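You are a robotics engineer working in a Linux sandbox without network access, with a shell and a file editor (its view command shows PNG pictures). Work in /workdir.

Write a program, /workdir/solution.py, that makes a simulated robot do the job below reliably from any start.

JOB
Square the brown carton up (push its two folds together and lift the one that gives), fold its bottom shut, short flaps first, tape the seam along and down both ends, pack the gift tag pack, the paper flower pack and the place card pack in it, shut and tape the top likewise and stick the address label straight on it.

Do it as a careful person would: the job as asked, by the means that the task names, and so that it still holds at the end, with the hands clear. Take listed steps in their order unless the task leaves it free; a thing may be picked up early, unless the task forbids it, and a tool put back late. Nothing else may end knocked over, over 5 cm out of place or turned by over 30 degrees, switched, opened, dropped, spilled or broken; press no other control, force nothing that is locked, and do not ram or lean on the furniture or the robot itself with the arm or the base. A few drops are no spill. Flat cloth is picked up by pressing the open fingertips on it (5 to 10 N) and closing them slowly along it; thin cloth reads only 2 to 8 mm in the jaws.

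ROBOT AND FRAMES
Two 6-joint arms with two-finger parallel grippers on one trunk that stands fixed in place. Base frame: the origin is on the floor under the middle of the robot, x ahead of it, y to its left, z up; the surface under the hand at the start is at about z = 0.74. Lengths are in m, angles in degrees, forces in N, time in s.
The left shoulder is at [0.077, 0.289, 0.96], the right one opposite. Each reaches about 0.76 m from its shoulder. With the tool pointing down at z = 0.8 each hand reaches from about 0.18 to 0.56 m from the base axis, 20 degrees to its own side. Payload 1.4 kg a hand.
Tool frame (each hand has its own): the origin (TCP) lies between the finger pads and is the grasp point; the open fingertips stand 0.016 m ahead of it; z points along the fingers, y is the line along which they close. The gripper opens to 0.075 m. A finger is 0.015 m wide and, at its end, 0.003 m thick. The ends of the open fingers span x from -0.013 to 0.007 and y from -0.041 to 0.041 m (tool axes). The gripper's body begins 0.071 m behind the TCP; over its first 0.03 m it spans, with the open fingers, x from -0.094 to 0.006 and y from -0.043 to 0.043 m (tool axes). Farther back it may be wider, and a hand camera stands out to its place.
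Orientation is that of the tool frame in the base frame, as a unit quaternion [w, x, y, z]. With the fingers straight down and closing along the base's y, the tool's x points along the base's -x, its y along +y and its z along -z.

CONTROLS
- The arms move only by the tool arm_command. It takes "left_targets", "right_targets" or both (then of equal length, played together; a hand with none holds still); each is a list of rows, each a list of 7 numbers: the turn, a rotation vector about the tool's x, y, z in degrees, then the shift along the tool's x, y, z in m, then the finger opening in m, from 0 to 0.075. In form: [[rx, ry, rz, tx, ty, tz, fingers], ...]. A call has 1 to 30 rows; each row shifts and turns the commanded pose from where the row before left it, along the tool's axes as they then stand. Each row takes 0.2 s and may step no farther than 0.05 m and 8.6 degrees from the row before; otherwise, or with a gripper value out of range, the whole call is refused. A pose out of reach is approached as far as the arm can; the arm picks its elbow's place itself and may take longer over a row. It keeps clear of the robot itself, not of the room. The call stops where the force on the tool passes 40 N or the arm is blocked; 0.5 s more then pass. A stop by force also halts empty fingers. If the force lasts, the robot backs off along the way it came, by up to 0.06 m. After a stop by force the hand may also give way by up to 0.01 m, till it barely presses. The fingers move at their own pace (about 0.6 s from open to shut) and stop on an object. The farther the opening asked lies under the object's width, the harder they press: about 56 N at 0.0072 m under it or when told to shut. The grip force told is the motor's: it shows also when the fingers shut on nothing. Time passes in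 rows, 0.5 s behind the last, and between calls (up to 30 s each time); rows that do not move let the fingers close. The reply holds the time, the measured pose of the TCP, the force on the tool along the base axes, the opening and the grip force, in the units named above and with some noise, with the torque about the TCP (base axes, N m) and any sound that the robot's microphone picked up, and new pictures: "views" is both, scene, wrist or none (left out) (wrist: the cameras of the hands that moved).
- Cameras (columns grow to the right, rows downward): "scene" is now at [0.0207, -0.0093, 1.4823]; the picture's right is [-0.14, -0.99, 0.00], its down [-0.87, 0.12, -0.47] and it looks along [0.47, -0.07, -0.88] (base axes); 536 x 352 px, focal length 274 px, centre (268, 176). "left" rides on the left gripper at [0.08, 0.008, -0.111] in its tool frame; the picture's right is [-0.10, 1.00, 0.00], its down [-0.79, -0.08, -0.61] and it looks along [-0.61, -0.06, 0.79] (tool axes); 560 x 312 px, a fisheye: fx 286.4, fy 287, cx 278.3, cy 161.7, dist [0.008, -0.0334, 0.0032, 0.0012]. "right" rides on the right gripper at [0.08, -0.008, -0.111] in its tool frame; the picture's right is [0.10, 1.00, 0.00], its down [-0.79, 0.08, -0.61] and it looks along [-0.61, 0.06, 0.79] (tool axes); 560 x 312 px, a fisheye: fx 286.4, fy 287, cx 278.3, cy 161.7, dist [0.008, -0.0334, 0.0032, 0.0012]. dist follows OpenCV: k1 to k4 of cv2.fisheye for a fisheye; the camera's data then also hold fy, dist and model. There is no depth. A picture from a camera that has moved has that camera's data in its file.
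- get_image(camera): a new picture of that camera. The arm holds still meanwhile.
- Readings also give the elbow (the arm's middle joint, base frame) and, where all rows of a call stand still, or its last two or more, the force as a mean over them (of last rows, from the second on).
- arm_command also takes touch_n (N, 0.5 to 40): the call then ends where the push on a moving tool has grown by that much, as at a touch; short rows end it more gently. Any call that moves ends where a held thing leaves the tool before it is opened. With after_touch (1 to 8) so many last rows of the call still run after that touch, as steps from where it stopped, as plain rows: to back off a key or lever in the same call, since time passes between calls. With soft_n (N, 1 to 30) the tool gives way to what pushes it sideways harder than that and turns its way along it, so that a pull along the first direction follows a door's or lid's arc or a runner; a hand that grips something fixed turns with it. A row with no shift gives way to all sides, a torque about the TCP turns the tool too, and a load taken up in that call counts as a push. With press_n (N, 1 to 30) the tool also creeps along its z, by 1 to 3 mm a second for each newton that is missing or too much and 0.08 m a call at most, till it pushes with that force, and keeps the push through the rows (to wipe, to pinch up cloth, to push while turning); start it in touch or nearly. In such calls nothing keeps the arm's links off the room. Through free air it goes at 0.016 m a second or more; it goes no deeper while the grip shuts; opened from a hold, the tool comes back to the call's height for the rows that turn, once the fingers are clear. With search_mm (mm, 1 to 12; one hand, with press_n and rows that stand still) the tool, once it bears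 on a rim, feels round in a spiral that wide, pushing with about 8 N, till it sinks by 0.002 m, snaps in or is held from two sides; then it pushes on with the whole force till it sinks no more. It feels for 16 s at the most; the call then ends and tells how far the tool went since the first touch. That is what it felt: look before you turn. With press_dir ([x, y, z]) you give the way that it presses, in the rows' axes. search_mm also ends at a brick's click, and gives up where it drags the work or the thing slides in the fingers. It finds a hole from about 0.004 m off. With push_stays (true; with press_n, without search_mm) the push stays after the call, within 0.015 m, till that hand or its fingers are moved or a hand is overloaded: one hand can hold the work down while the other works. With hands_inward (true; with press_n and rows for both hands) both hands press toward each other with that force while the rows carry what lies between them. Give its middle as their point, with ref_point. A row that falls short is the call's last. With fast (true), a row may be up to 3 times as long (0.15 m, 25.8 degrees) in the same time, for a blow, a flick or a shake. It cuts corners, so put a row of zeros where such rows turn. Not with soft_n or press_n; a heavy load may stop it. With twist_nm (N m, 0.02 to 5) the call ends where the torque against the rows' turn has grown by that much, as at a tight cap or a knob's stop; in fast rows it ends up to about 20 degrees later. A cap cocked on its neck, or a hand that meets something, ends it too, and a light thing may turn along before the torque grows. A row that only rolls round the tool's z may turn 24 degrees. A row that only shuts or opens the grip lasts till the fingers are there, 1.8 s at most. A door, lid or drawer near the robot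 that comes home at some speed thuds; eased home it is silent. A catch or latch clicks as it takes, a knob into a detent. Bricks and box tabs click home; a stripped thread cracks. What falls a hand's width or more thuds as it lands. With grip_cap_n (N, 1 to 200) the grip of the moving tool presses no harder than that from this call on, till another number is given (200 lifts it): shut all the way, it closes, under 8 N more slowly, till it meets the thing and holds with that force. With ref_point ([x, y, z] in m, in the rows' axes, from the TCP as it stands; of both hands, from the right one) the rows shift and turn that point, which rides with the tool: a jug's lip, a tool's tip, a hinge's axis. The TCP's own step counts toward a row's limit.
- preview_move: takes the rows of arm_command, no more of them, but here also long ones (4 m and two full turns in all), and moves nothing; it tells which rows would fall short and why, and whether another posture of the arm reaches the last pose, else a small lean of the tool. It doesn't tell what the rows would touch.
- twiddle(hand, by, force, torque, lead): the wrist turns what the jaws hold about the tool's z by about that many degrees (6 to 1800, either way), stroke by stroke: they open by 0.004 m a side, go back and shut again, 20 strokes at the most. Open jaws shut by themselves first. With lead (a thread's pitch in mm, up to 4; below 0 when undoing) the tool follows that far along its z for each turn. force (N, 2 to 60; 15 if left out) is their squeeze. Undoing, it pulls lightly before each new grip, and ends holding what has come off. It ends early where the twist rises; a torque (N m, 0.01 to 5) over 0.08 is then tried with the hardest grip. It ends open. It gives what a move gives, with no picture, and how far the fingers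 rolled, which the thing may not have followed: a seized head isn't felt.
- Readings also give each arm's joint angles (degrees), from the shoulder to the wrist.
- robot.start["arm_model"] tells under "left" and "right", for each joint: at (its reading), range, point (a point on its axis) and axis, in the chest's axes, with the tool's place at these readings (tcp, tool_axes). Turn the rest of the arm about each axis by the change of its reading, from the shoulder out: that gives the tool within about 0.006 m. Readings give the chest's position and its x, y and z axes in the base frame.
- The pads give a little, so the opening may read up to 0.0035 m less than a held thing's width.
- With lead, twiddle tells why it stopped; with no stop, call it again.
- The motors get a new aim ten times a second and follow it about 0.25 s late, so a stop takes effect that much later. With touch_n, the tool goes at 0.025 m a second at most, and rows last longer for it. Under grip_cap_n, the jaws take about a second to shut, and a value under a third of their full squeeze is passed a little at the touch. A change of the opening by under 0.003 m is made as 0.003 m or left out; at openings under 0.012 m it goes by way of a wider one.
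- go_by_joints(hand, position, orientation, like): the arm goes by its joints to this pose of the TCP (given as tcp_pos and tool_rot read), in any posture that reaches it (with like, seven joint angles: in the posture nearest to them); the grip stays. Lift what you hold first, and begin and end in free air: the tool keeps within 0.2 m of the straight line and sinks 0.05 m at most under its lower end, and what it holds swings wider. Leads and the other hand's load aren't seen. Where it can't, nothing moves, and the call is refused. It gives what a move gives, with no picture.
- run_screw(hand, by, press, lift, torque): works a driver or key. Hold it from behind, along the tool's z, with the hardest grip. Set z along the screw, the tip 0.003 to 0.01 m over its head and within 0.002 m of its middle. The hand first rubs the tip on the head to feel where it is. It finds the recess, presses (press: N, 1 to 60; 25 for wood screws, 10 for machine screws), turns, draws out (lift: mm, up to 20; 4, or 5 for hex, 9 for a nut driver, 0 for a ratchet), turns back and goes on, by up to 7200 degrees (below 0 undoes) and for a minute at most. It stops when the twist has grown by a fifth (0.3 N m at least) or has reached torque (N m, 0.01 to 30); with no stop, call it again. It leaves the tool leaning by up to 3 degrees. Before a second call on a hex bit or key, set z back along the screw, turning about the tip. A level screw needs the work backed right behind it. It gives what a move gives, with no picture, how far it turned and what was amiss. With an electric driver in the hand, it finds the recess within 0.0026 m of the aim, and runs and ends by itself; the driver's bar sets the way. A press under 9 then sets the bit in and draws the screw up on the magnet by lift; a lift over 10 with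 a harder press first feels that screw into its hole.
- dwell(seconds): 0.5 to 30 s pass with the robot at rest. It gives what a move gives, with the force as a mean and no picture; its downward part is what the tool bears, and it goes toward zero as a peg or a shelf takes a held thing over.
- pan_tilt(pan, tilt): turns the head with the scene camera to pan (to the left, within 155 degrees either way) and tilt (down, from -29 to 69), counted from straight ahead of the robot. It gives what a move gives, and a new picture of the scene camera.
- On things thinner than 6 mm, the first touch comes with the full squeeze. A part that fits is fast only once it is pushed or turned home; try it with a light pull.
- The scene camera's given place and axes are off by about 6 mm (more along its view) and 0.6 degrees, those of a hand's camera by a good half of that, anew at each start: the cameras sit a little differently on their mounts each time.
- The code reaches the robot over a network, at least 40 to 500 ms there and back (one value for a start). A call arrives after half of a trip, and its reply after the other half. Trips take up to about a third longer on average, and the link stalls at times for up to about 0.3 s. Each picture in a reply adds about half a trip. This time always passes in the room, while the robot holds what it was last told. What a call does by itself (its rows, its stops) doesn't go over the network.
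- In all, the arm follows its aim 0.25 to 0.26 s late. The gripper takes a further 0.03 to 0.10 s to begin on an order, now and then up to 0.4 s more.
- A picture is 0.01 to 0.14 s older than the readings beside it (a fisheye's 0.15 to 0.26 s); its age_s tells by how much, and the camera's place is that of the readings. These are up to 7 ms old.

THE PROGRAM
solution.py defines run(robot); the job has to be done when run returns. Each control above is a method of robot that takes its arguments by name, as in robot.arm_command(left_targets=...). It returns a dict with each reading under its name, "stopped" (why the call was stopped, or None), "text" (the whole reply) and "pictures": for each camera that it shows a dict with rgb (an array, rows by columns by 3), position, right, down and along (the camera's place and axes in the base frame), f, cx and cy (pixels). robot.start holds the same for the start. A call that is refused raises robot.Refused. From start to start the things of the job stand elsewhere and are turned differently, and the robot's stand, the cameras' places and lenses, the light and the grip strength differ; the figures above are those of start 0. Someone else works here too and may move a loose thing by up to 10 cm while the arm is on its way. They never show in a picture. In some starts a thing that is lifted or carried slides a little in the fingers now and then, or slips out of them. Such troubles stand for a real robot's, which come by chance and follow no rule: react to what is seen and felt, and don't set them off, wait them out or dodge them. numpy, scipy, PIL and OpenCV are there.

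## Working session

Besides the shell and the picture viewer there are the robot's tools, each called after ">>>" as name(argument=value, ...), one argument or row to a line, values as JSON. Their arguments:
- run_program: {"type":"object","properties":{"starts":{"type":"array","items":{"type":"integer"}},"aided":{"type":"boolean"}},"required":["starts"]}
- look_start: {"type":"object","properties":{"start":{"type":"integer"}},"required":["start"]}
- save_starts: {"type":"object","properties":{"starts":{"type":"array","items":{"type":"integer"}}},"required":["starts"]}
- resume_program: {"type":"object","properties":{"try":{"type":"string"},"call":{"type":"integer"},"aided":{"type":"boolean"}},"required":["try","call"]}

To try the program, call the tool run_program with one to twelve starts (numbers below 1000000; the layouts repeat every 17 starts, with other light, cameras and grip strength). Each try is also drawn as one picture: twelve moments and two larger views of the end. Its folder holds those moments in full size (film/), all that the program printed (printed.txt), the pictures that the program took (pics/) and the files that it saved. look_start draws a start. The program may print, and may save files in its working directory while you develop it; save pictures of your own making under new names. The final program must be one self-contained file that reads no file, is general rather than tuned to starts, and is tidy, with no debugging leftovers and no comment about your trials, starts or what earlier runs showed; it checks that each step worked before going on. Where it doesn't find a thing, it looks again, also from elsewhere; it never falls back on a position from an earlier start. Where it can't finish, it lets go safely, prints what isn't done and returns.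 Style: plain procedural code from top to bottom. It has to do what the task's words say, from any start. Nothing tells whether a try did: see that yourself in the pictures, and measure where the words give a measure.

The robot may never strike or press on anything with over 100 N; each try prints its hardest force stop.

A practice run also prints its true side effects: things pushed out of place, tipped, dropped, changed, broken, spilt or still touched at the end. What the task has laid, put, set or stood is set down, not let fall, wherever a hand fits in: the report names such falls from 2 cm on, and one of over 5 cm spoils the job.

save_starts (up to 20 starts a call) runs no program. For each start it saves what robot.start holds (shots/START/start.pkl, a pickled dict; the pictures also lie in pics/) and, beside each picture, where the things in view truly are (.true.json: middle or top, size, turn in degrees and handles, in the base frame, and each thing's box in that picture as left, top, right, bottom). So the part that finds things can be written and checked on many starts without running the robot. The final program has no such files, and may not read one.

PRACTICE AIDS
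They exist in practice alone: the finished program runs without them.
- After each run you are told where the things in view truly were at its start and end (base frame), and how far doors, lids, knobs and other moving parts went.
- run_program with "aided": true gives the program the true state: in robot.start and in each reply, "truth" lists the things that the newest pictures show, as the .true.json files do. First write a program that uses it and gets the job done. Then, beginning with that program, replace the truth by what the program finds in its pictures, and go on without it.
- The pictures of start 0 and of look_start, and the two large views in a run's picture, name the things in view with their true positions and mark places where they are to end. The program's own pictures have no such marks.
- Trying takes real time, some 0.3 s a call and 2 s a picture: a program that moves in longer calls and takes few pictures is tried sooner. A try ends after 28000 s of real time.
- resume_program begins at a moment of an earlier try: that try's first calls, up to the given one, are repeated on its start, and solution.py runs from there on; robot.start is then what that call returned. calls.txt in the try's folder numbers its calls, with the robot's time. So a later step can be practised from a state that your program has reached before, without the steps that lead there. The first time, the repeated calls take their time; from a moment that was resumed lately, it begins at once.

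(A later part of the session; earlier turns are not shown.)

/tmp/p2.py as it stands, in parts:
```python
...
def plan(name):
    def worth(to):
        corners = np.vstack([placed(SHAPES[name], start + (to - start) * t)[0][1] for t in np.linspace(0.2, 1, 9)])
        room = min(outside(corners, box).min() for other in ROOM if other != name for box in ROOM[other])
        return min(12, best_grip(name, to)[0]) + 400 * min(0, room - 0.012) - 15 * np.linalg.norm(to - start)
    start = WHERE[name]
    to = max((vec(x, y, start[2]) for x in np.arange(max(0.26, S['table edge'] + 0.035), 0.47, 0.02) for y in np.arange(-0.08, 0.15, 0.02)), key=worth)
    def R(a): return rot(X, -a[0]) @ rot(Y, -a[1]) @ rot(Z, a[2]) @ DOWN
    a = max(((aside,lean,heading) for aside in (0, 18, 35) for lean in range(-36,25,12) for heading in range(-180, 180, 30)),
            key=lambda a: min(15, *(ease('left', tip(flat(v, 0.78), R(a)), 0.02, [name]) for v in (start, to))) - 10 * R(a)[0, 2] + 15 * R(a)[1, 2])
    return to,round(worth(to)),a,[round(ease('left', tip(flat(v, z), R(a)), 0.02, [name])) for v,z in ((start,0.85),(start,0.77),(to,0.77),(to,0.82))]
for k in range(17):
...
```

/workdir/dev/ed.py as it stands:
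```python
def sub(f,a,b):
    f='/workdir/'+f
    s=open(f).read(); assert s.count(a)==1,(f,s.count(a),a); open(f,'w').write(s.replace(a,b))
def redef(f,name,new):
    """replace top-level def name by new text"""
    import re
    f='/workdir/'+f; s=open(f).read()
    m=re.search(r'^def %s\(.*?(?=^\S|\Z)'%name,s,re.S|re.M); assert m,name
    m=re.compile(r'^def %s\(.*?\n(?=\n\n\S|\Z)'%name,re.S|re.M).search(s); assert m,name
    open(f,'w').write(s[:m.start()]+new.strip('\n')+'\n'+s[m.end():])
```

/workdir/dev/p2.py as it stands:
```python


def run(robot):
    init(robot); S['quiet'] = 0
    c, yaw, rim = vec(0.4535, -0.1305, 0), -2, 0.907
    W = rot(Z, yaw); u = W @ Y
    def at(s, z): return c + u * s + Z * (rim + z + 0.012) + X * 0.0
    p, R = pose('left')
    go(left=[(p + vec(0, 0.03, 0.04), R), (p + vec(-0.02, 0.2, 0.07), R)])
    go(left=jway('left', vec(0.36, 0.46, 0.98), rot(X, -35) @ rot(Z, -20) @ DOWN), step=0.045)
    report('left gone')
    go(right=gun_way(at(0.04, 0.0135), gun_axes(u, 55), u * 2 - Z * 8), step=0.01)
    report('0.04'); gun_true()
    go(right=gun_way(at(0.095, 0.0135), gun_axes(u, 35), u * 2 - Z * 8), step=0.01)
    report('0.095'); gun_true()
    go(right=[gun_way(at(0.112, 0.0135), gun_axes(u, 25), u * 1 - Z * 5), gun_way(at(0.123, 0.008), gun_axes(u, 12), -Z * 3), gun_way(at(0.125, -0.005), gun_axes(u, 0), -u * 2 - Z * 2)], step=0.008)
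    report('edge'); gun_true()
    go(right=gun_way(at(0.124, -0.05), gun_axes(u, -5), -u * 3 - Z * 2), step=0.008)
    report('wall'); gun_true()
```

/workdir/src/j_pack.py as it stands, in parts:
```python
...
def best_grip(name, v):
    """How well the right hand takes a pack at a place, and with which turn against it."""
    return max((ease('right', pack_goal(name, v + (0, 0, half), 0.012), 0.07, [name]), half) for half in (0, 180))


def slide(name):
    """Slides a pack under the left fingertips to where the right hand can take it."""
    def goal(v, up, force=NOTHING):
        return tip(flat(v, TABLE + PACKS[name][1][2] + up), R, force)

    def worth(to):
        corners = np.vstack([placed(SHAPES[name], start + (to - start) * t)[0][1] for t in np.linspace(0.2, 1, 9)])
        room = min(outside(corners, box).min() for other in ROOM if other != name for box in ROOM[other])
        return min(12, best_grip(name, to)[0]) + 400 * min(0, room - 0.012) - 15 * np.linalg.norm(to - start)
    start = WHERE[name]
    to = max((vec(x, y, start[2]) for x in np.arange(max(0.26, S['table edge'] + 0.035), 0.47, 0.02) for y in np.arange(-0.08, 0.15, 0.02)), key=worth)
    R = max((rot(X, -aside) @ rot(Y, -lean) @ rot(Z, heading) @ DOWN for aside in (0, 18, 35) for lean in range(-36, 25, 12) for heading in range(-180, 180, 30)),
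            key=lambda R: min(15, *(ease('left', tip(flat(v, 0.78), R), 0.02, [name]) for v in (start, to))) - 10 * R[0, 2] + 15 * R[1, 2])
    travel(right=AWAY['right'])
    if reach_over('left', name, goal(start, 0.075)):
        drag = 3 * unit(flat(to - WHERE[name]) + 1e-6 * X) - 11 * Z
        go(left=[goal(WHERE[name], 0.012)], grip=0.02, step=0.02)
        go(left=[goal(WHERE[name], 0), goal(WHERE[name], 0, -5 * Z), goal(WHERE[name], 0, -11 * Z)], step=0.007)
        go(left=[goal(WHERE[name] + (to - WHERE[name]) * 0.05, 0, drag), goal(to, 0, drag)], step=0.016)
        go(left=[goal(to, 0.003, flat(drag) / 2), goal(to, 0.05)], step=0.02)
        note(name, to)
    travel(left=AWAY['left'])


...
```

```bash
cd /workdir; python3 /tmp/g2.py
```

```text
0 [ 0.6  -0.56  0.  ] [ 0.56 -0.54 33.45] (0, [13, 33, 29]) (0, [13, 29, 33]) 20
1 [ 0.6  -0.46  0.  ] [ 0.56 -0.54 33.45] (0, [13, 40, 29]) (0, [13, 29, 40]) 20
2 [ 0.54 -0.52  3.  ] [ 0.56 -0.55 32.56] (0, [13, 43, 28]) (0, [13, 28, 43]) 20
3 [ 0.64 -0.56 11.  ] [ 0.56 -0.57 30.85] (0, [13, 24, 25]) (0, [13, 25, 24]) 19
4 [ 0.63 -0.57 -2.  ] [ 0.56 -0.55 32.56] (0, [13, 28, 28]) (0, [13, 28, 28]) 20
5 [ 0.58 -0.6  -2.  ] [ 0.56 -0.54 33.45] (0, [13, 33, 29]) (0, [13, 29, 33]) 20
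6 [ 0.65 -0.61  4.  ] [ 0.57 -0.59 30.03] (0, [13, 16, 23]) (0, [13, 23, 16]) 19
7 [ 0.64 -0.61  3.  ] [ 0.56 -0.56 31.69] (0, [13, 18, 27]) (0, [13, 27, 18]) 19
8 [ 0.5  -0.55 -4.  ] [ 0.56 -0.54 33.45] (0, [13, 45, 29]) (0, [13, 29, 45]) 20
9 [ 0.71 -0.59 20.  ] [ 0.57 -0.59 30.03] (3, [13, 18, 30]) (3, [13, 30, 18]) 19
10 [ 0.66 -0.68  5.  ] [ 0.57 -0.66 25.64] (2, [14, 16, 8]) (2, [12, 8, 16]) 11
11 [ 0.68 -0.61  0.  ] [ 0.56 -0.55 32.56] (1, [13, 23, 31]) (1, [13, 31, 23]) 20
12 [ 0.64 -0.6   7.  ] [ 0.57 -0.61 28.48] (0, [13, 20, 19]) (0, [13, 19, 20]) 19
13 [ 0.66 -0.42  7.  ] [ 0.56 -0.55 32.56] (0, [13, 33, 28]) (0, [13, 28, 33]) 20
14 [ 0.64 -0.6  10.  ] [ 0.56 -0.57 30.85] (0, [13, 17, 25]) (0, [13, 25, 17]) 19
15 [ 0.5  -0.46  0.  ] [ 0.56 -0.54 33.45] (0, [5, 47, 29]) (0, [13, 29, 47]) 20
16 [ 0.63 -0.54 25.  ] [ 0.56 -0.55 32.56] (0, [13, 22, 28]) (0, [13, 28, 22]) 20
(0.491, -0.621, 60) 10 [7, 16, 43]
(0.566, -0.504, 86) 10 [5, 4, 43]
(0.517, -0.626, 112) 38 [11, 20, 7]
(0.595, -0.658, 91) 58 [2, 21, 8]
(0.504, -0.693, 84) 38 [11, 28, 7]
(0.524, -0.649, 101) 38 [11, 21, 7]
(0.52, -0.695, 96) 58 [2, 25, 8]
(0.51, -0.69, 120) 59 [-11, -4, 0]
(0.45, -0.55, 130) 8 [13, 34, 11]
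(0.58, -0.6, 70) 31 [6, 10, 39]
(0.4, -0.6, 100) 7 [14, 14, 16]
```

```bash
cd /workdir; python3 - <<'E'
exec(open('dev/ed.py').read())
sub('src/j_pack.py',"- 10 * R[0, 2] + 15 * R[1, 2])","- 10 * abs(R[0, 2]) + 15 * R[1, 2])")
s=open('/tmp/p2.py').read().replace("- 10 * R(a)[0, 2]","- 10 * abs(R(a)[0, 2])").replace("return to,round(worth(to)),","return to,round(best_grip(name,to)[0]),"); open('/tmp/p2.py','w').write(s)
E
python3 /tmp/p2.py
```

```text
0 [ 0.43 -0.21] gi 22/14 | pa [0.33 0.14] -24->[0.33 0.08] 20 (0, 0, -120) [34, 35, 35, 37] | pl [0.44 0.14] -46->[0.35 0.06] 20 (0, 0, -120) [25, 25, 30, 34]
1 [ 0.43 -0.21] gi [0.33 0.12] -13->[0.31 0.1 ] 18 (0, 0, -120) [33, 35, 35, 40] | pa [0.31 0.29] -59->[0.31 0.1 ] 20 (0, 0, -90) [36, 34, 35, 38] | pl [0.43 0.18] -57->[0.33 0.08] 16 (0, 0, -120) [20, 20, 35, 37]
2 [ 0.43 -0.21] gi 20/26 | pa [0.29 0.16] -32->[0.26 0.12] 14 (0, 0, -90) [35, 35, 35, 42] | pl [0.41 0.14] -31->[0.38 0.1 ] 14 (0, 0, -120) [27, 27, 34, 34]
3 [ 0.43 -0.21] gi 22/21 | pa [0.28 0.21] -23->[0.28 0.12] 16 (0, 0, -120) [29, 29, 30, 30] | pl [0.39 0.13] -13->[0.34 0.08] 19 (0, 0, -120) [30, 31, 35, 37]
4 [ 0.43 -0.21] gi 13/24 | pa [0.34 0.19] -21->[0.34 0.08] 18 (0, 0, -120) [26, 26, 35, 37] | pl [0.46 0.09] -19->[0.38 0.06] 16 (0, 0, -120) [19, 30, 29, 32]
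5 [ 0.43 -0.21] gi 22/11 | pa [0.34 0.22] -50->[0.34 0.06] 21 (0, 0, -120) [21, 21, 29, 35] | pl [0.46 0.12] -40->[0.36 0.06] 13 (0, 0, -120) [22, 27, 30, 33]
6 [ 0.43 -0.25] gi 9/32 | pa [0.36 0.14] -39->[0.31 0.1 ] 13 (0, 0, -120) [33, 33, 35, 40] | pl [0.46 0.1 ] -46->[0.41 0.02] 12 (0, 0, -120) [19, 28, 29, 24]
7 [ 0.43 -0.22] gi 16/13 | pa [0.34 0.15] -42->[0.34 0.08] 14 (0, 0, -120) [32, 32, 35, 37] | pl [0.44 0.04] -4->[0.38 0.06] 16 (0, 0, -120) [16, 19, 35, 32]
8 [ 0.43 -0.21] gi [0.22 0.04] -5->[0.26 0.02] 18 (0, -24, 30) [17, 14, 24, 16] | pa [0.21 0.16] -11->[0.26 0.  ] 32 (0, -24, 60) [20, 30, 17, 17] | pl 24/12
9 [ 0.43 -0.23] gi 22/21 | pa [0.4  0.14] -51->[0.37 0.04] 21 (0, 0, -120) [28, 28, 30, 31] | pl [0.51 0.03] -14->[0.39 0.04] 17 (0, 12, -120) [20, 19, 30, 31]
10 [ 0.45 -0.26] gi [ 0.34 -0.06] -3->[ 0.35 -0.04] 12 (0, 0, -150) [19, 16, 20, 22] | pa 18/7 | pl [0.43 0.09] -32->[0.39 0.04] 15 (0, 0, -120) [22, 32, 35, 29]
11 [ 0.43 -0.23] gi [0.36 0.01] 0->[0.36 0.04] 19 (0, 0, -30) [17, 20, 35, 26] | pa [0.41 0.17] -31->[0.38 0.06] 14 (0, 0, -120) [23, 23, 35, 31] | pl [0.49 0.03] -2->[0.4  0.04] 19 (0, 0, 60) [3, 18, 24, 24]
12 [ 0.43 -0.25] gi 7/18 | pa [0.36 0.12] -16->[0.36 0.06] 21 (0, 0, -120) [32, 34, 35, 33] | pl [0.5  0.03] -44->[0.42 0.  ] 13 (0, 12, 0) [1, 17, 35, 31]
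13 [ 0.43 -0.21] gi [0.39 0.11] -34->[0.39 0.06] 1 (0, 0, -120) [29, 32, 29, 31] | pa [0.39 0.26] -67->[0.39 0.06] 8 (0, 0, -90) [32, 35, 30, 27] | pl [0.5  0.21] -94->[0.39 0.1 ] 13 (0, 0, -90) [16, 31, 35, 31]
14 [ 0.44 -0.26] gi 17/12 | pa 9/9 | pl [0.44 0.1 ] -32->[0.38 0.04] 20 (0, 0, -120) [23, 23, 35, 30]
15 [ 0.43 -0.21] gi [0.22 0.12] -34->[0.28 0.02] 22 (0, -12, -90) [24, 22, 7, 18] | pa [0.2  0.26] -40->[0.3  0.06] 16 (0, -24, 60) [20, 20, 23, 15] | pl [0.34 0.15] -11->[0.3  0.12] 13 (0, 0, -120) [33, 33, 35, 41]
16 [ 0.43 -0.21] gi 22/11 | pa [0.32 0.24] -60->[0.32 0.08] 19 (0, 0, -120) [19, 19, 35, 38] | pl [0.44 0.14] -25->[0.36 0.06] 17 (0, 0, -120) [26, 17, 30, 33]
```

```bash
cd /workdir && ls && wc -l src/*.py && cat dev/mk.sh && cat src/j_pack.py
```

```text
__pycache__
bak
dev
pics
runs
shots
solution.py
src
start0
  146 src/a_arm.py
   97 src/b_plan.py
  185 src/c_move.py
  232 src/d_see.py
   66 src/e_things.py
  181 src/f_survey.py
  131 src/g_carton.py
  264 src/h_fold.py
  347 src/i_tape.py
  218 src/j_pack.py
   82 src/k_run.py
 1949 total
#!/bin/bash
# mk.sh [X.py] [RUNDIR CALL]: dev build; mk.sh final: clean build
cd /workdir
if [ "$1" = final ]; then cat src/?_*.py | grep -v "#dev$" > solution.py; python3 -m py_compile solution.py && date; exit; fi
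cat src/?_*.py dev/y_dev.py dev/diag.py dev/common.py > solution.py; [ -n "$1" ] && [ "$1" != - ] && cat dev/$1 >> solution.py
python3 - "$2" "$3" >> solution.py <<'PY'
import sys,glob,pickle,base64
if sys.argv[1]:
    call=int(sys.argv[2])
    f=open(glob.glob('/workdir/runs/%s*'%sys.argv[1])[0]+'/state.pkl','rb'); st=None
    while True:
        try: n,*s=pickle.load(f)
        except EOFError: break
        if n==call: st=s
    assert st is not None
    print('\nRESUME_CALL=%d\nRESUME=%r'%(call,base64.b64encode(pickle.dumps(st))))
else: print('\nRESUME_CALL=0\nRESUME=None')
PY
cat dev/z_dev.py >> solution.py; python3 -m py_compile solution.py && date


# ---------------------------------------------------------------- packing

FLOOR = 0.008
# Per pack: its place across the carton, its turn, how far the hand leans away from the wall, and the height that it lies on.
# All of them stay near the middle, where the short flaps pass over them.
BERTHS = {'gift tag pack': (0.036, 90, 16, FLOOR), 'paper flower pack': (-0.025, 90, -6, FLOOR), 'place card pack': (-0.022, 0, 0, FLOOR + 0.034)}


def pack_goal(name, v, up=0.0):
    """The right hand's goal at a pack; v is where the pack lies, turned as the hand is."""
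    return flat(v, TABLE + PACKS[name][1][2] - 0.003 + up), rot(Z, v[2]) @ DOWN, []


def best_grip(name, v):
    """How well the right hand takes a pack at a place, and with which turn against it."""
    return max((ease('right', pack_goal(name, v + (0, 0, half), 0.012), 0.07, [name]), half) for half in (0, 180))


def slide(name):
    """Slides a pack under the left fingertips to where the right hand can take it."""
    def goal(v, up, force=NOTHING):
        return tip(flat(v, TABLE + PACKS[name][1][2] + up), R, force)

    def worth(to):
        corners = np.vstack([placed(SHAPES[name], start + (to - start) * t)[0][1] for t in np.linspace(0.2, 1, 9)])
        room = min(outside(corners, box).min() for other in ROOM if other != name for box in ROOM[other])
        return min(12, best_grip(name, to)[0]) + 400 * min(0, room - 0.012) - 15 * np.linalg.norm(to - start)
    start = WHERE[name]
    to = max((vec(x, y, start[2]) for x in np.arange(max(0.26, S['table edge'] + 0.035), 0.47, 0.02) for y in np.arange(-0.08, 0.15, 0.02)), key=worth)
    R = max((rot(X, -aside) @ rot(Y, -lean) @ rot(Z, heading) @ DOWN for aside in (0, 18, 35) for lean in range(-36, 25, 12) for heading in range(-180, 180, 30)),
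            key=lambda R: min(15, *(ease('left', tip(flat(v, 0.78), R), 0.02, [name]) for v in (start, to))) - 10 * abs(R[0, 2]) + 15 * R[1, 2])
    travel(right=AWAY['right'])
    if reach_over('left', name, goal(start, 0.075)):
        drag = 3 * unit(flat(to - WHERE[name]) + 1e-6 * X) - 11 * Z
        go(left=[goal(WHERE[name], 0.012)], grip=0.02, step=0.02)
        go(left=[goal(WHERE[name], 0), goal(WHERE[name], 0, -5 * Z), goal(WHERE[name], 0, -11 * Z)], step=0.007)
        go(left=[goal(WHERE[name] + (to - WHERE[name]) * 0.05, 0, drag), goal(to, 0, drag)], step=0.016)
        go(left=[goal(to, 0.003, flat(drag) / 2), goal(to, 0.05)], step=0.02)
        note(name, to)
    travel(left=AWAY['left'])


def holds_pack():
    return 0.04 < gap('right') < 0.064


def take_pack(name, half):
    """Tells whether the right hand has taken the pack up."""
    def goal(up):
        return pack_goal(name, WHERE[name] + (0, 0, half), up)
    travel(left=AWAY['left'])
    if not reach_over('right', name, goal(0.08)):
        return False
    go(right=[goal(0.035), goal(0.008), goal(0)], grip=0.072, step=0.02)
    fingers('right', 0.0, hold=4, squeeze=8)
    if not holds_pack():
        fingers('right', 0.075)
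    go(right=[goal(0.05)], step=0.02)
    if holds_pack():
        S['held']['right'] = name
        del ROOM[name]
    return holds_pack()


def set_back(name):
    """Sets the pack in the right hand down where it was taken from."""
    v = WHERE[name] + (0, 0, best_grip(name, WHERE[name])[1])
    travel(right=pack_goal(name, v, 0.05))
    go(right=[pack_goal(name, v, 0.01), pack_goal(name, v)], step=0.014)
    let_go('right', 0.072)
    note(name, WHERE[name])
    go(right=[pack_goal(name, v, 0.08)])


def in_berth(name, up, part=1.0, lean=1.0):
    """The right hand's goal at a pack's place in the carton, or with a part of its way from the middle and of its lean."""
    (rim, W), (x, heading, angle, level) = carton(), BERTHS[name]
    z = TABLE + level + (PACKS[name][1][2] - 0.003) * cos(angle * lean) + 0.028 * sin(abs(angle * lean)) + up
    return flat(rim + W @ X * x * (part if heading else 1), z), W @ rot(Y, -angle * lean) @ rot(Z, -heading) @ DOWN, []


def over_carton(name):
    (rim, W), (x, heading, _, _) = carton(), BERTHS[name]
    return flat(rim + W @ X * (0 if heading else x), TABLE + 0.173 + PACKS[name][1][2]), W @ rot(Y, -15) @ rot(Z, -heading) @ DOWN, []


def put_in(name):
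    """Sets the pack in the right hand down in the carton."""
    level = BERTHS[name][3]
    travel(right=over_carton(name))
    go(right=[in_berth(name, 0.075 - level, 0.3, 0.7), in_berth(name, 0.012)], step=0.025)
    go(right=[in_berth(name, 0)], step=0.008)
    print('set %.0f' % (1000 * (pose('right')[0] - in_berth(name, 0)[0])[2]), end=' ')  #dev
    if not holds_pack():
        raise Trouble('the %s has left the fingers' % name)
    del WHERE[name]
    let_go('right', 0.066)
    p, R, _ = in_berth(name, 0)
    go(right=[(p - 0.031 * R[:, 2], R, []), in_berth(name, 0.08 - level, 0.3, 0.7), over_carton(name)], step=0.025)


def in_carton(v):
    return outside(flat(v, 0.79), ROOM['carton'][0]) < 0


def find_slipped(name):
    """Looks for a pack that has left the fingers: in the carton, where it may stay, and then on the table."""
    v, sure = sight(model_of(name, BERTHS[name][3]), look_from('right', over_carton(name)), WHERE['carton'][:3], 0.08, every_turn(name))
    if not (sure and in_carton(v)):
        find_again(name)
        v = WHERE[name]
    if in_carton(v):
        del WHERE[name]
        ROOM.pop(name, None)


def pack(name):
    if name in WHERE and name not in ROOM:
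        find_slipped(name)
    for _ in range(8):
        if name not in WHERE:
            return
        well, half = best_grip(name, WHERE[name])
        if well < 2:
            slide(name)
        elif take_pack(name, half):
            put_in(name)
            packed(name)  #dev
    raise Trouble('the %s cannot be taken' % name)


# ---------------------------------------------------------------- the label

def pinching(heading, slope):
    """The left hand's axes when it holds the label by one end, and that points toward a heading."""
    return rot(Z, heading) @ rot(Y, slope) @ rot(Z, S['skew']) @ frame(X, Y)


def at_feeder(back, up=0.0):
    v = WHERE['feeder']
    return tip(flat(v, 0.815 + up) - rot(Z, v[2]) @ X * (0.068 + back), pinching(v[2], 30))


def white_share(pics, middle, axes, half):
    """How much of a level patch the pictures show white."""
    points = middle + (np.stack(np.meshgrid(*[np.linspace(-1, 1, 9)] * 2, [0]), -1).reshape(-1, 3) * (*half, 0)) @ axes.T
    return max(np.mean(sample(colour_map(pic, 'white'), project(pic, points)) > 0) for pic in pics)


def take_label():
    for _ in range(4):
        for S['skew'] in (0, -10, -20, -30):
            if leeway(ik('left', *at_feeder(0)[:2])) > 12:
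                break
        views = viewpoints('left', flat(WHERE['feeder'], 0.81), 0.2, 0.28, 40)
        view = views[np.linalg.norm(views - ik('left', *at_feeder(0.05, 0.03)[:2]), axis=1).argmin()]
        if reach_over('left', 'feeder', (*fk('left', view), [])):
            travel(grip=0.03, left=at_feeder(0.052, 0.03))
            go(left=[at_feeder(0)], step=0.015)
            fingers('left', 0.0)
            S['held']['left'] = 'label'
            go(left=[at_feeder(0.02, 0.01), at_feeder(0.05, 0.04)], step=0.01)
            go(left=[at_feeder(0.06, 0.09)], step=0.02)
            return
    raise Trouble('the label cannot be taken')


def label_back():
    travel(left=at_feeder(0.03, 0.05))
    go(left=[at_feeder(0, 0.02), at_feeder(0, 0.003)], step=0.01)
    let_go('left', 0.02)
    go(left=[at_feeder(0.052, 0.03)], step=0.015)


def label_shows():
    pics = watch()
    rim, W = carton()
    print('label %.2f' % white_share(pics, rim + W @ vec(-0.031, 0, 0.003), W, (0.022, 0.04)), end=' ')  #dev
    return white_share(pics, rim + W @ vec(-0.031, 0, 0.003), W, (0.022, 0.04)) > 0.4


def stick_label():
    """Lays the label on the near half of the top, its free end first, and presses it on."""
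    def holder(y, up):
        rim, W = carton()
        return tip(rim + W @ vec(-0.031, y, 0.004 + up), pinching(WHERE['carton'][2] - 90, 20))

    def presser(y, up, down=0.0):
        rim, W = carton()
        return tip(rim + W @ vec(-0.031, y, 0.004 + up), W @ rot(X, 8) @ rot(Z, -90) @ DOWN, -Z * down)

    def dabs(*places):
        go(right=[goal for y in places for goal in (presser(y, 0.008), presser(y, 0, 1), presser(y, 0, 6), presser(y, 0.008))], step=0.012)
    if not S['held']['left'] and not label_shows():
        take_label()
    approach(lambda h: presser(-0.1, 0.05), grip=0.036, hands=['right'])
    laying = S['held']['left']
    if laying:
        travel(left=holder(0.03, 0.075))
        feeder = rot(Z, WHERE['feeder'][2])
        if white_share([look('scene')], flat(WHERE['feeder'], 0.815) - feeder @ X * 0.022, feeder, (0.025, 0.02)) > 0.4:
            let_go('left', 0.03)
            raise Trouble('the label has stayed on the feeder')
        go(left=[holder(0.03, 0.032), holder(0.0335, 0.016), holder(0.035, 0.006)], step=0.008)
    go(right=[presser(-0.04, 0.025)], step=0.02)
    S['held']['left'] = None
    dabs(-0.04, -0.02)
    go(right=[presser(0, 0.008), presser(0, 0, 1), presser(0, 0, 6)], step=0.012)
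    if laying:
        fingers('left', 0.012)
        go(left=[holder(0.065, 0.006), holder(0.1, 0.03), holder(0.17, 0.06)], step=0.01)
    go(right=[presser(0, 0.008)], step=0.012)
    dabs(0.02, 0.04)
    go(right=[presser(0.02, 0.06)], step=0.02)
    if not label_shows():
        raise Trouble('the label does not show on the carton')
```

```bash
cd /workdir && cat /tmp/p2.py; echo ------; cat /tmp/g2.py; echo -----; cat src/k_run.py
```

```text
exec(open('/tmp/g2.py').read().split("if __name__")[0])
def plan(name):
    def worth(to):
        corners = np.vstack([placed(SHAPES[name], start + (to - start) * t)[0][1] for t in np.linspace(0.2, 1, 9)])
        room = min(outside(corners, box).min() for other in ROOM if other != name for box in ROOM[other])
        return min(12, best_grip(name, to)[0]) + 400 * min(0, room - 0.012) - 15 * np.linalg.norm(to - start)
    start = WHERE[name]
    to = max((vec(x, y, start[2]) for x in np.arange(max(0.26, S['table edge'] + 0.035), 0.47, 0.02) for y in np.arange(-0.08, 0.15, 0.02)), key=worth)
    def R(a): return rot(X, -a[0]) @ rot(Y, -a[1]) @ rot(Z, a[2]) @ DOWN
    a = max(((aside,lean,heading) for aside in (0, 18, 35) for lean in range(-36,25,12) for heading in range(-180, 180, 30)),
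            key=lambda a: min(15, *(ease('left', tip(flat(v, 0.78), R(a)), 0.02, [name]) for v in (start, to))) - 10 * abs(R(a)[0, 2]) + 15 * R(a)[1, 2])
    return to,round(best_grip(name,to)[0]),a,[round(ease('left', tip(flat(v, z), R(a)), 0.02, [name])) for v,z in ((start,0.85),(start,0.77),(to,0.77),(to,0.82))]
for k in range(17):
    setup(k); S['table edge']=min(WHERE['flat carton'][0] - 0.12, *(WHERE[name][0] - 0.035 for name in PACKS))
    S['stance']='upright'; v=WHERE['flat carton']; note_carton(np.r_[0.43,-0.2,0,0,-12,-12,-24,-24]); del ROOM['flat carton']; del ROOM['gun']
    sp=working_spot(-0.21,0.2); note_carton(np.r_[sp[:2],0,0,-12,-12,-24,-24])
    out=[]
    for n in PACKS:
        w,half=best_grip(n,WHERE[n])
        if w<2:
            to,wo,a,e=plan(n); out.append('%s %s %d->%s %d %s %s'%(n[:2],WHERE[n][:2].round(2),w,to[:2].round(2),wo,a,e))
        else: out.append('%s %d/%d'%(n[:2],w,ease('right',pack_goal(n,WHERE[n]+(0,0,half),0.08),0.075,[n])))
        del ROOM[n]
    print(k,sp[:2].round(2),' | '.join(out),flush=True)
------
exec(open('/workdir/dev/off.py').read())
GUNS={10:(0.52,-0.64,5),11:(0.54,-0.56,0),14:(0.49,-0.58,10),15:(0.36,-0.41,0),16:(0.48,-0.55,25)}
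def setup(k):
    reset(); T=LAY[k]
    c=T['brown carton']; note('flat carton',np.r_[(flat(c['centre'])-rot(Z,c['yaw']+90)@Y*0.075)[:2],c['yaw']+90])
    g=T.get('blue tape gun'); g=(*g['centre'][:2],g['yaw']) if g else GUNS[k]
    note('gun',np.r_[(flat(g)+rot(Z,g[2])@vec(0.141,-0.05,0))[:2],g[2]])
    t=T['address label']; note('feeder',np.r_[(flat(t['centre'])+rot(Z,t['yaw']+90)@X*0.033)[:2],t['yaw']+90])
    for n in PACKS: note(n,np.r_[T[n]['centre'][:2],wrap(T[n]['yaw'],180)])
    note_surroundings()
def idx(g): return [i for i,m in enumerate(MOVING_GRIPS) if m is g][0]
def sc(grip,to): return [round(ease('right', at_handle(grip, WHERE['gun'], 0.01), 0.055))]+[round(leeway(ik('right', *at_handle(grip, v, 0.04)[:2]))) for v in (WHERE['gun'], to)]
if __name__=='__main__':
  for k in range(17):
    setup(k); P=parking_place(); home=WHERE['gun'].copy()
    g=moving_grip(P); a=(idx(g),sc(g,P)); note('gun',P); del ROOM['flat carton']; g=moving_grip(home)
    print(k,home.round(2),P.round(2),a,(idx(g),sc(g,home)), round(leeway(ik('right',*at_handle(TAPING_GRIP,P)[:2]))))
  land=[(0.491,-0.621,60),(0.566,-0.504,86),(0.517,-0.626,112),(0.595,-0.658,91),(0.504,-0.693,84),(0.524,-0.649,101),(0.52,-0.695,96),(0.51,-0.69,120),(0.45,-0.55,130),(0.58,-0.6,70),(0.4,-0.6,100)]
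  for g in land:
    setup(0); P=parking_place(); del ROOM['flat carton']
    note('gun',np.r_[(flat(g)+rot(Z,g[2])@vec(0.141,-0.05,0))[:2],g[2]])
    m=moving_grip(P); print(g,idx(m),sc(m,P))
-----


# ---------------------------------------------------------------- the job

TAPING = [('taping one half of the %s', tape_right_half), ('turning the carton round for the %s', half_turn),
          ('taping the other half of the %s', tape_right_half)]
JOB = [('finding the things', calibrate),
       ('finding the packs', find_packs),
       ('laying the tape gun ready', park_gun),
       ('easing the creases', ease_creases),
       ('squaring the carton', square),
       ('standing it bottom up', stand_up),
       ('folding the bottom shut', fold_shut),
       *((words % 'bottom', step) for words, step in TAPING),
       ('tipping the carton over', tip_over),
       ('standing it on its bottom', stand_up),
       ('spreading the top flaps', open_up),
       *(('packing the ' + name, pack, name) for name in PACKS),
       ('looking the packed carton over', watch),
       ('folding the top shut', fold_shut),
       *((words % 'top', step) for words, step in TAPING),
       ('sticking the label on', stick_label),
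       ('putting the tape gun back', put_gun_back)]


def clear_hands():
    """After a trouble: draws the hands back from whatever they are near, and sets down what the right one still holds."""
    aim_as_told()
    play({'right': S['told']['right'][None]}, hold=7)
    if gap('right') < 0.015:
        if S['held']['right'] == 'gun':
            ROOM['standing gun'] = [(flat(pose('right')[0], TABLE) + X * 0.1, np.eye(3), vec(0.2, 0.2, 0.09))]
        S['held']['right'] = None
    for h in HANDS:
        if not S['held'][h]:
            fingers(h, max(S['grip'][h], 0.015))
        p, R = pose(h)
        if S['held'][h] != 'gun' and room_gap(h, joints(h)) < 0.03:
            go(**{h: [(p - R[:, 2] * 0.04 + Z * 0.04, R, [])]}, step=0.015)
    if S['held']['right'] == 'gun':
        at, axes = roller()
        if axes[2, 2] < 0.7:
            go(right=[gun_goal(at + vec(0, -0.01, 0.06), axes), gun_goal(vec(at[0], min(at[1], S['parking'][1] + 0.04), at[2] + 0.06), axes)], step=0.02)
            swing_gun(*lying(S['parking'], 0.045))
        lay_gun(S['parking'])
    elif S['held']['right']:
        set_back(S['held']['right'])


def insist(words, step, *arguments):
    """Does a step. After a trouble it finds out how things stand and takes the step up again. Tells whether it worked."""
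    for S['attempt'] in range(4):
        try:
            if S['attempt']:
                clear_hands()
                if 'carton' in WHERE:
                    travel(**AWAY)
                    watch(turns=(-30, -15, 0, 15, 30), enough=0.7)
            step(*arguments)
            done(words)  #dev
            return True
        except Trouble as trouble:
            print('Trouble in %s: %s' % (words, trouble))
            troubled()  #dev
    return False


def withdraw():
    clear_hands()
    if S['held']['left']:
        label_back()
    travel(grip=0.075, **AWAY)


def run(robot):
    begin(robot)
    steps = list(JOB)
    while steps and insist(*steps[0]):
        steps.pop(0)
    WHERE.pop('carton', None)
    insist('taking the hands away', withdraw)
    print('Not done: ' + '; '.join(step[0] for step in steps) + '.' if steps else 'The job is done.')
```

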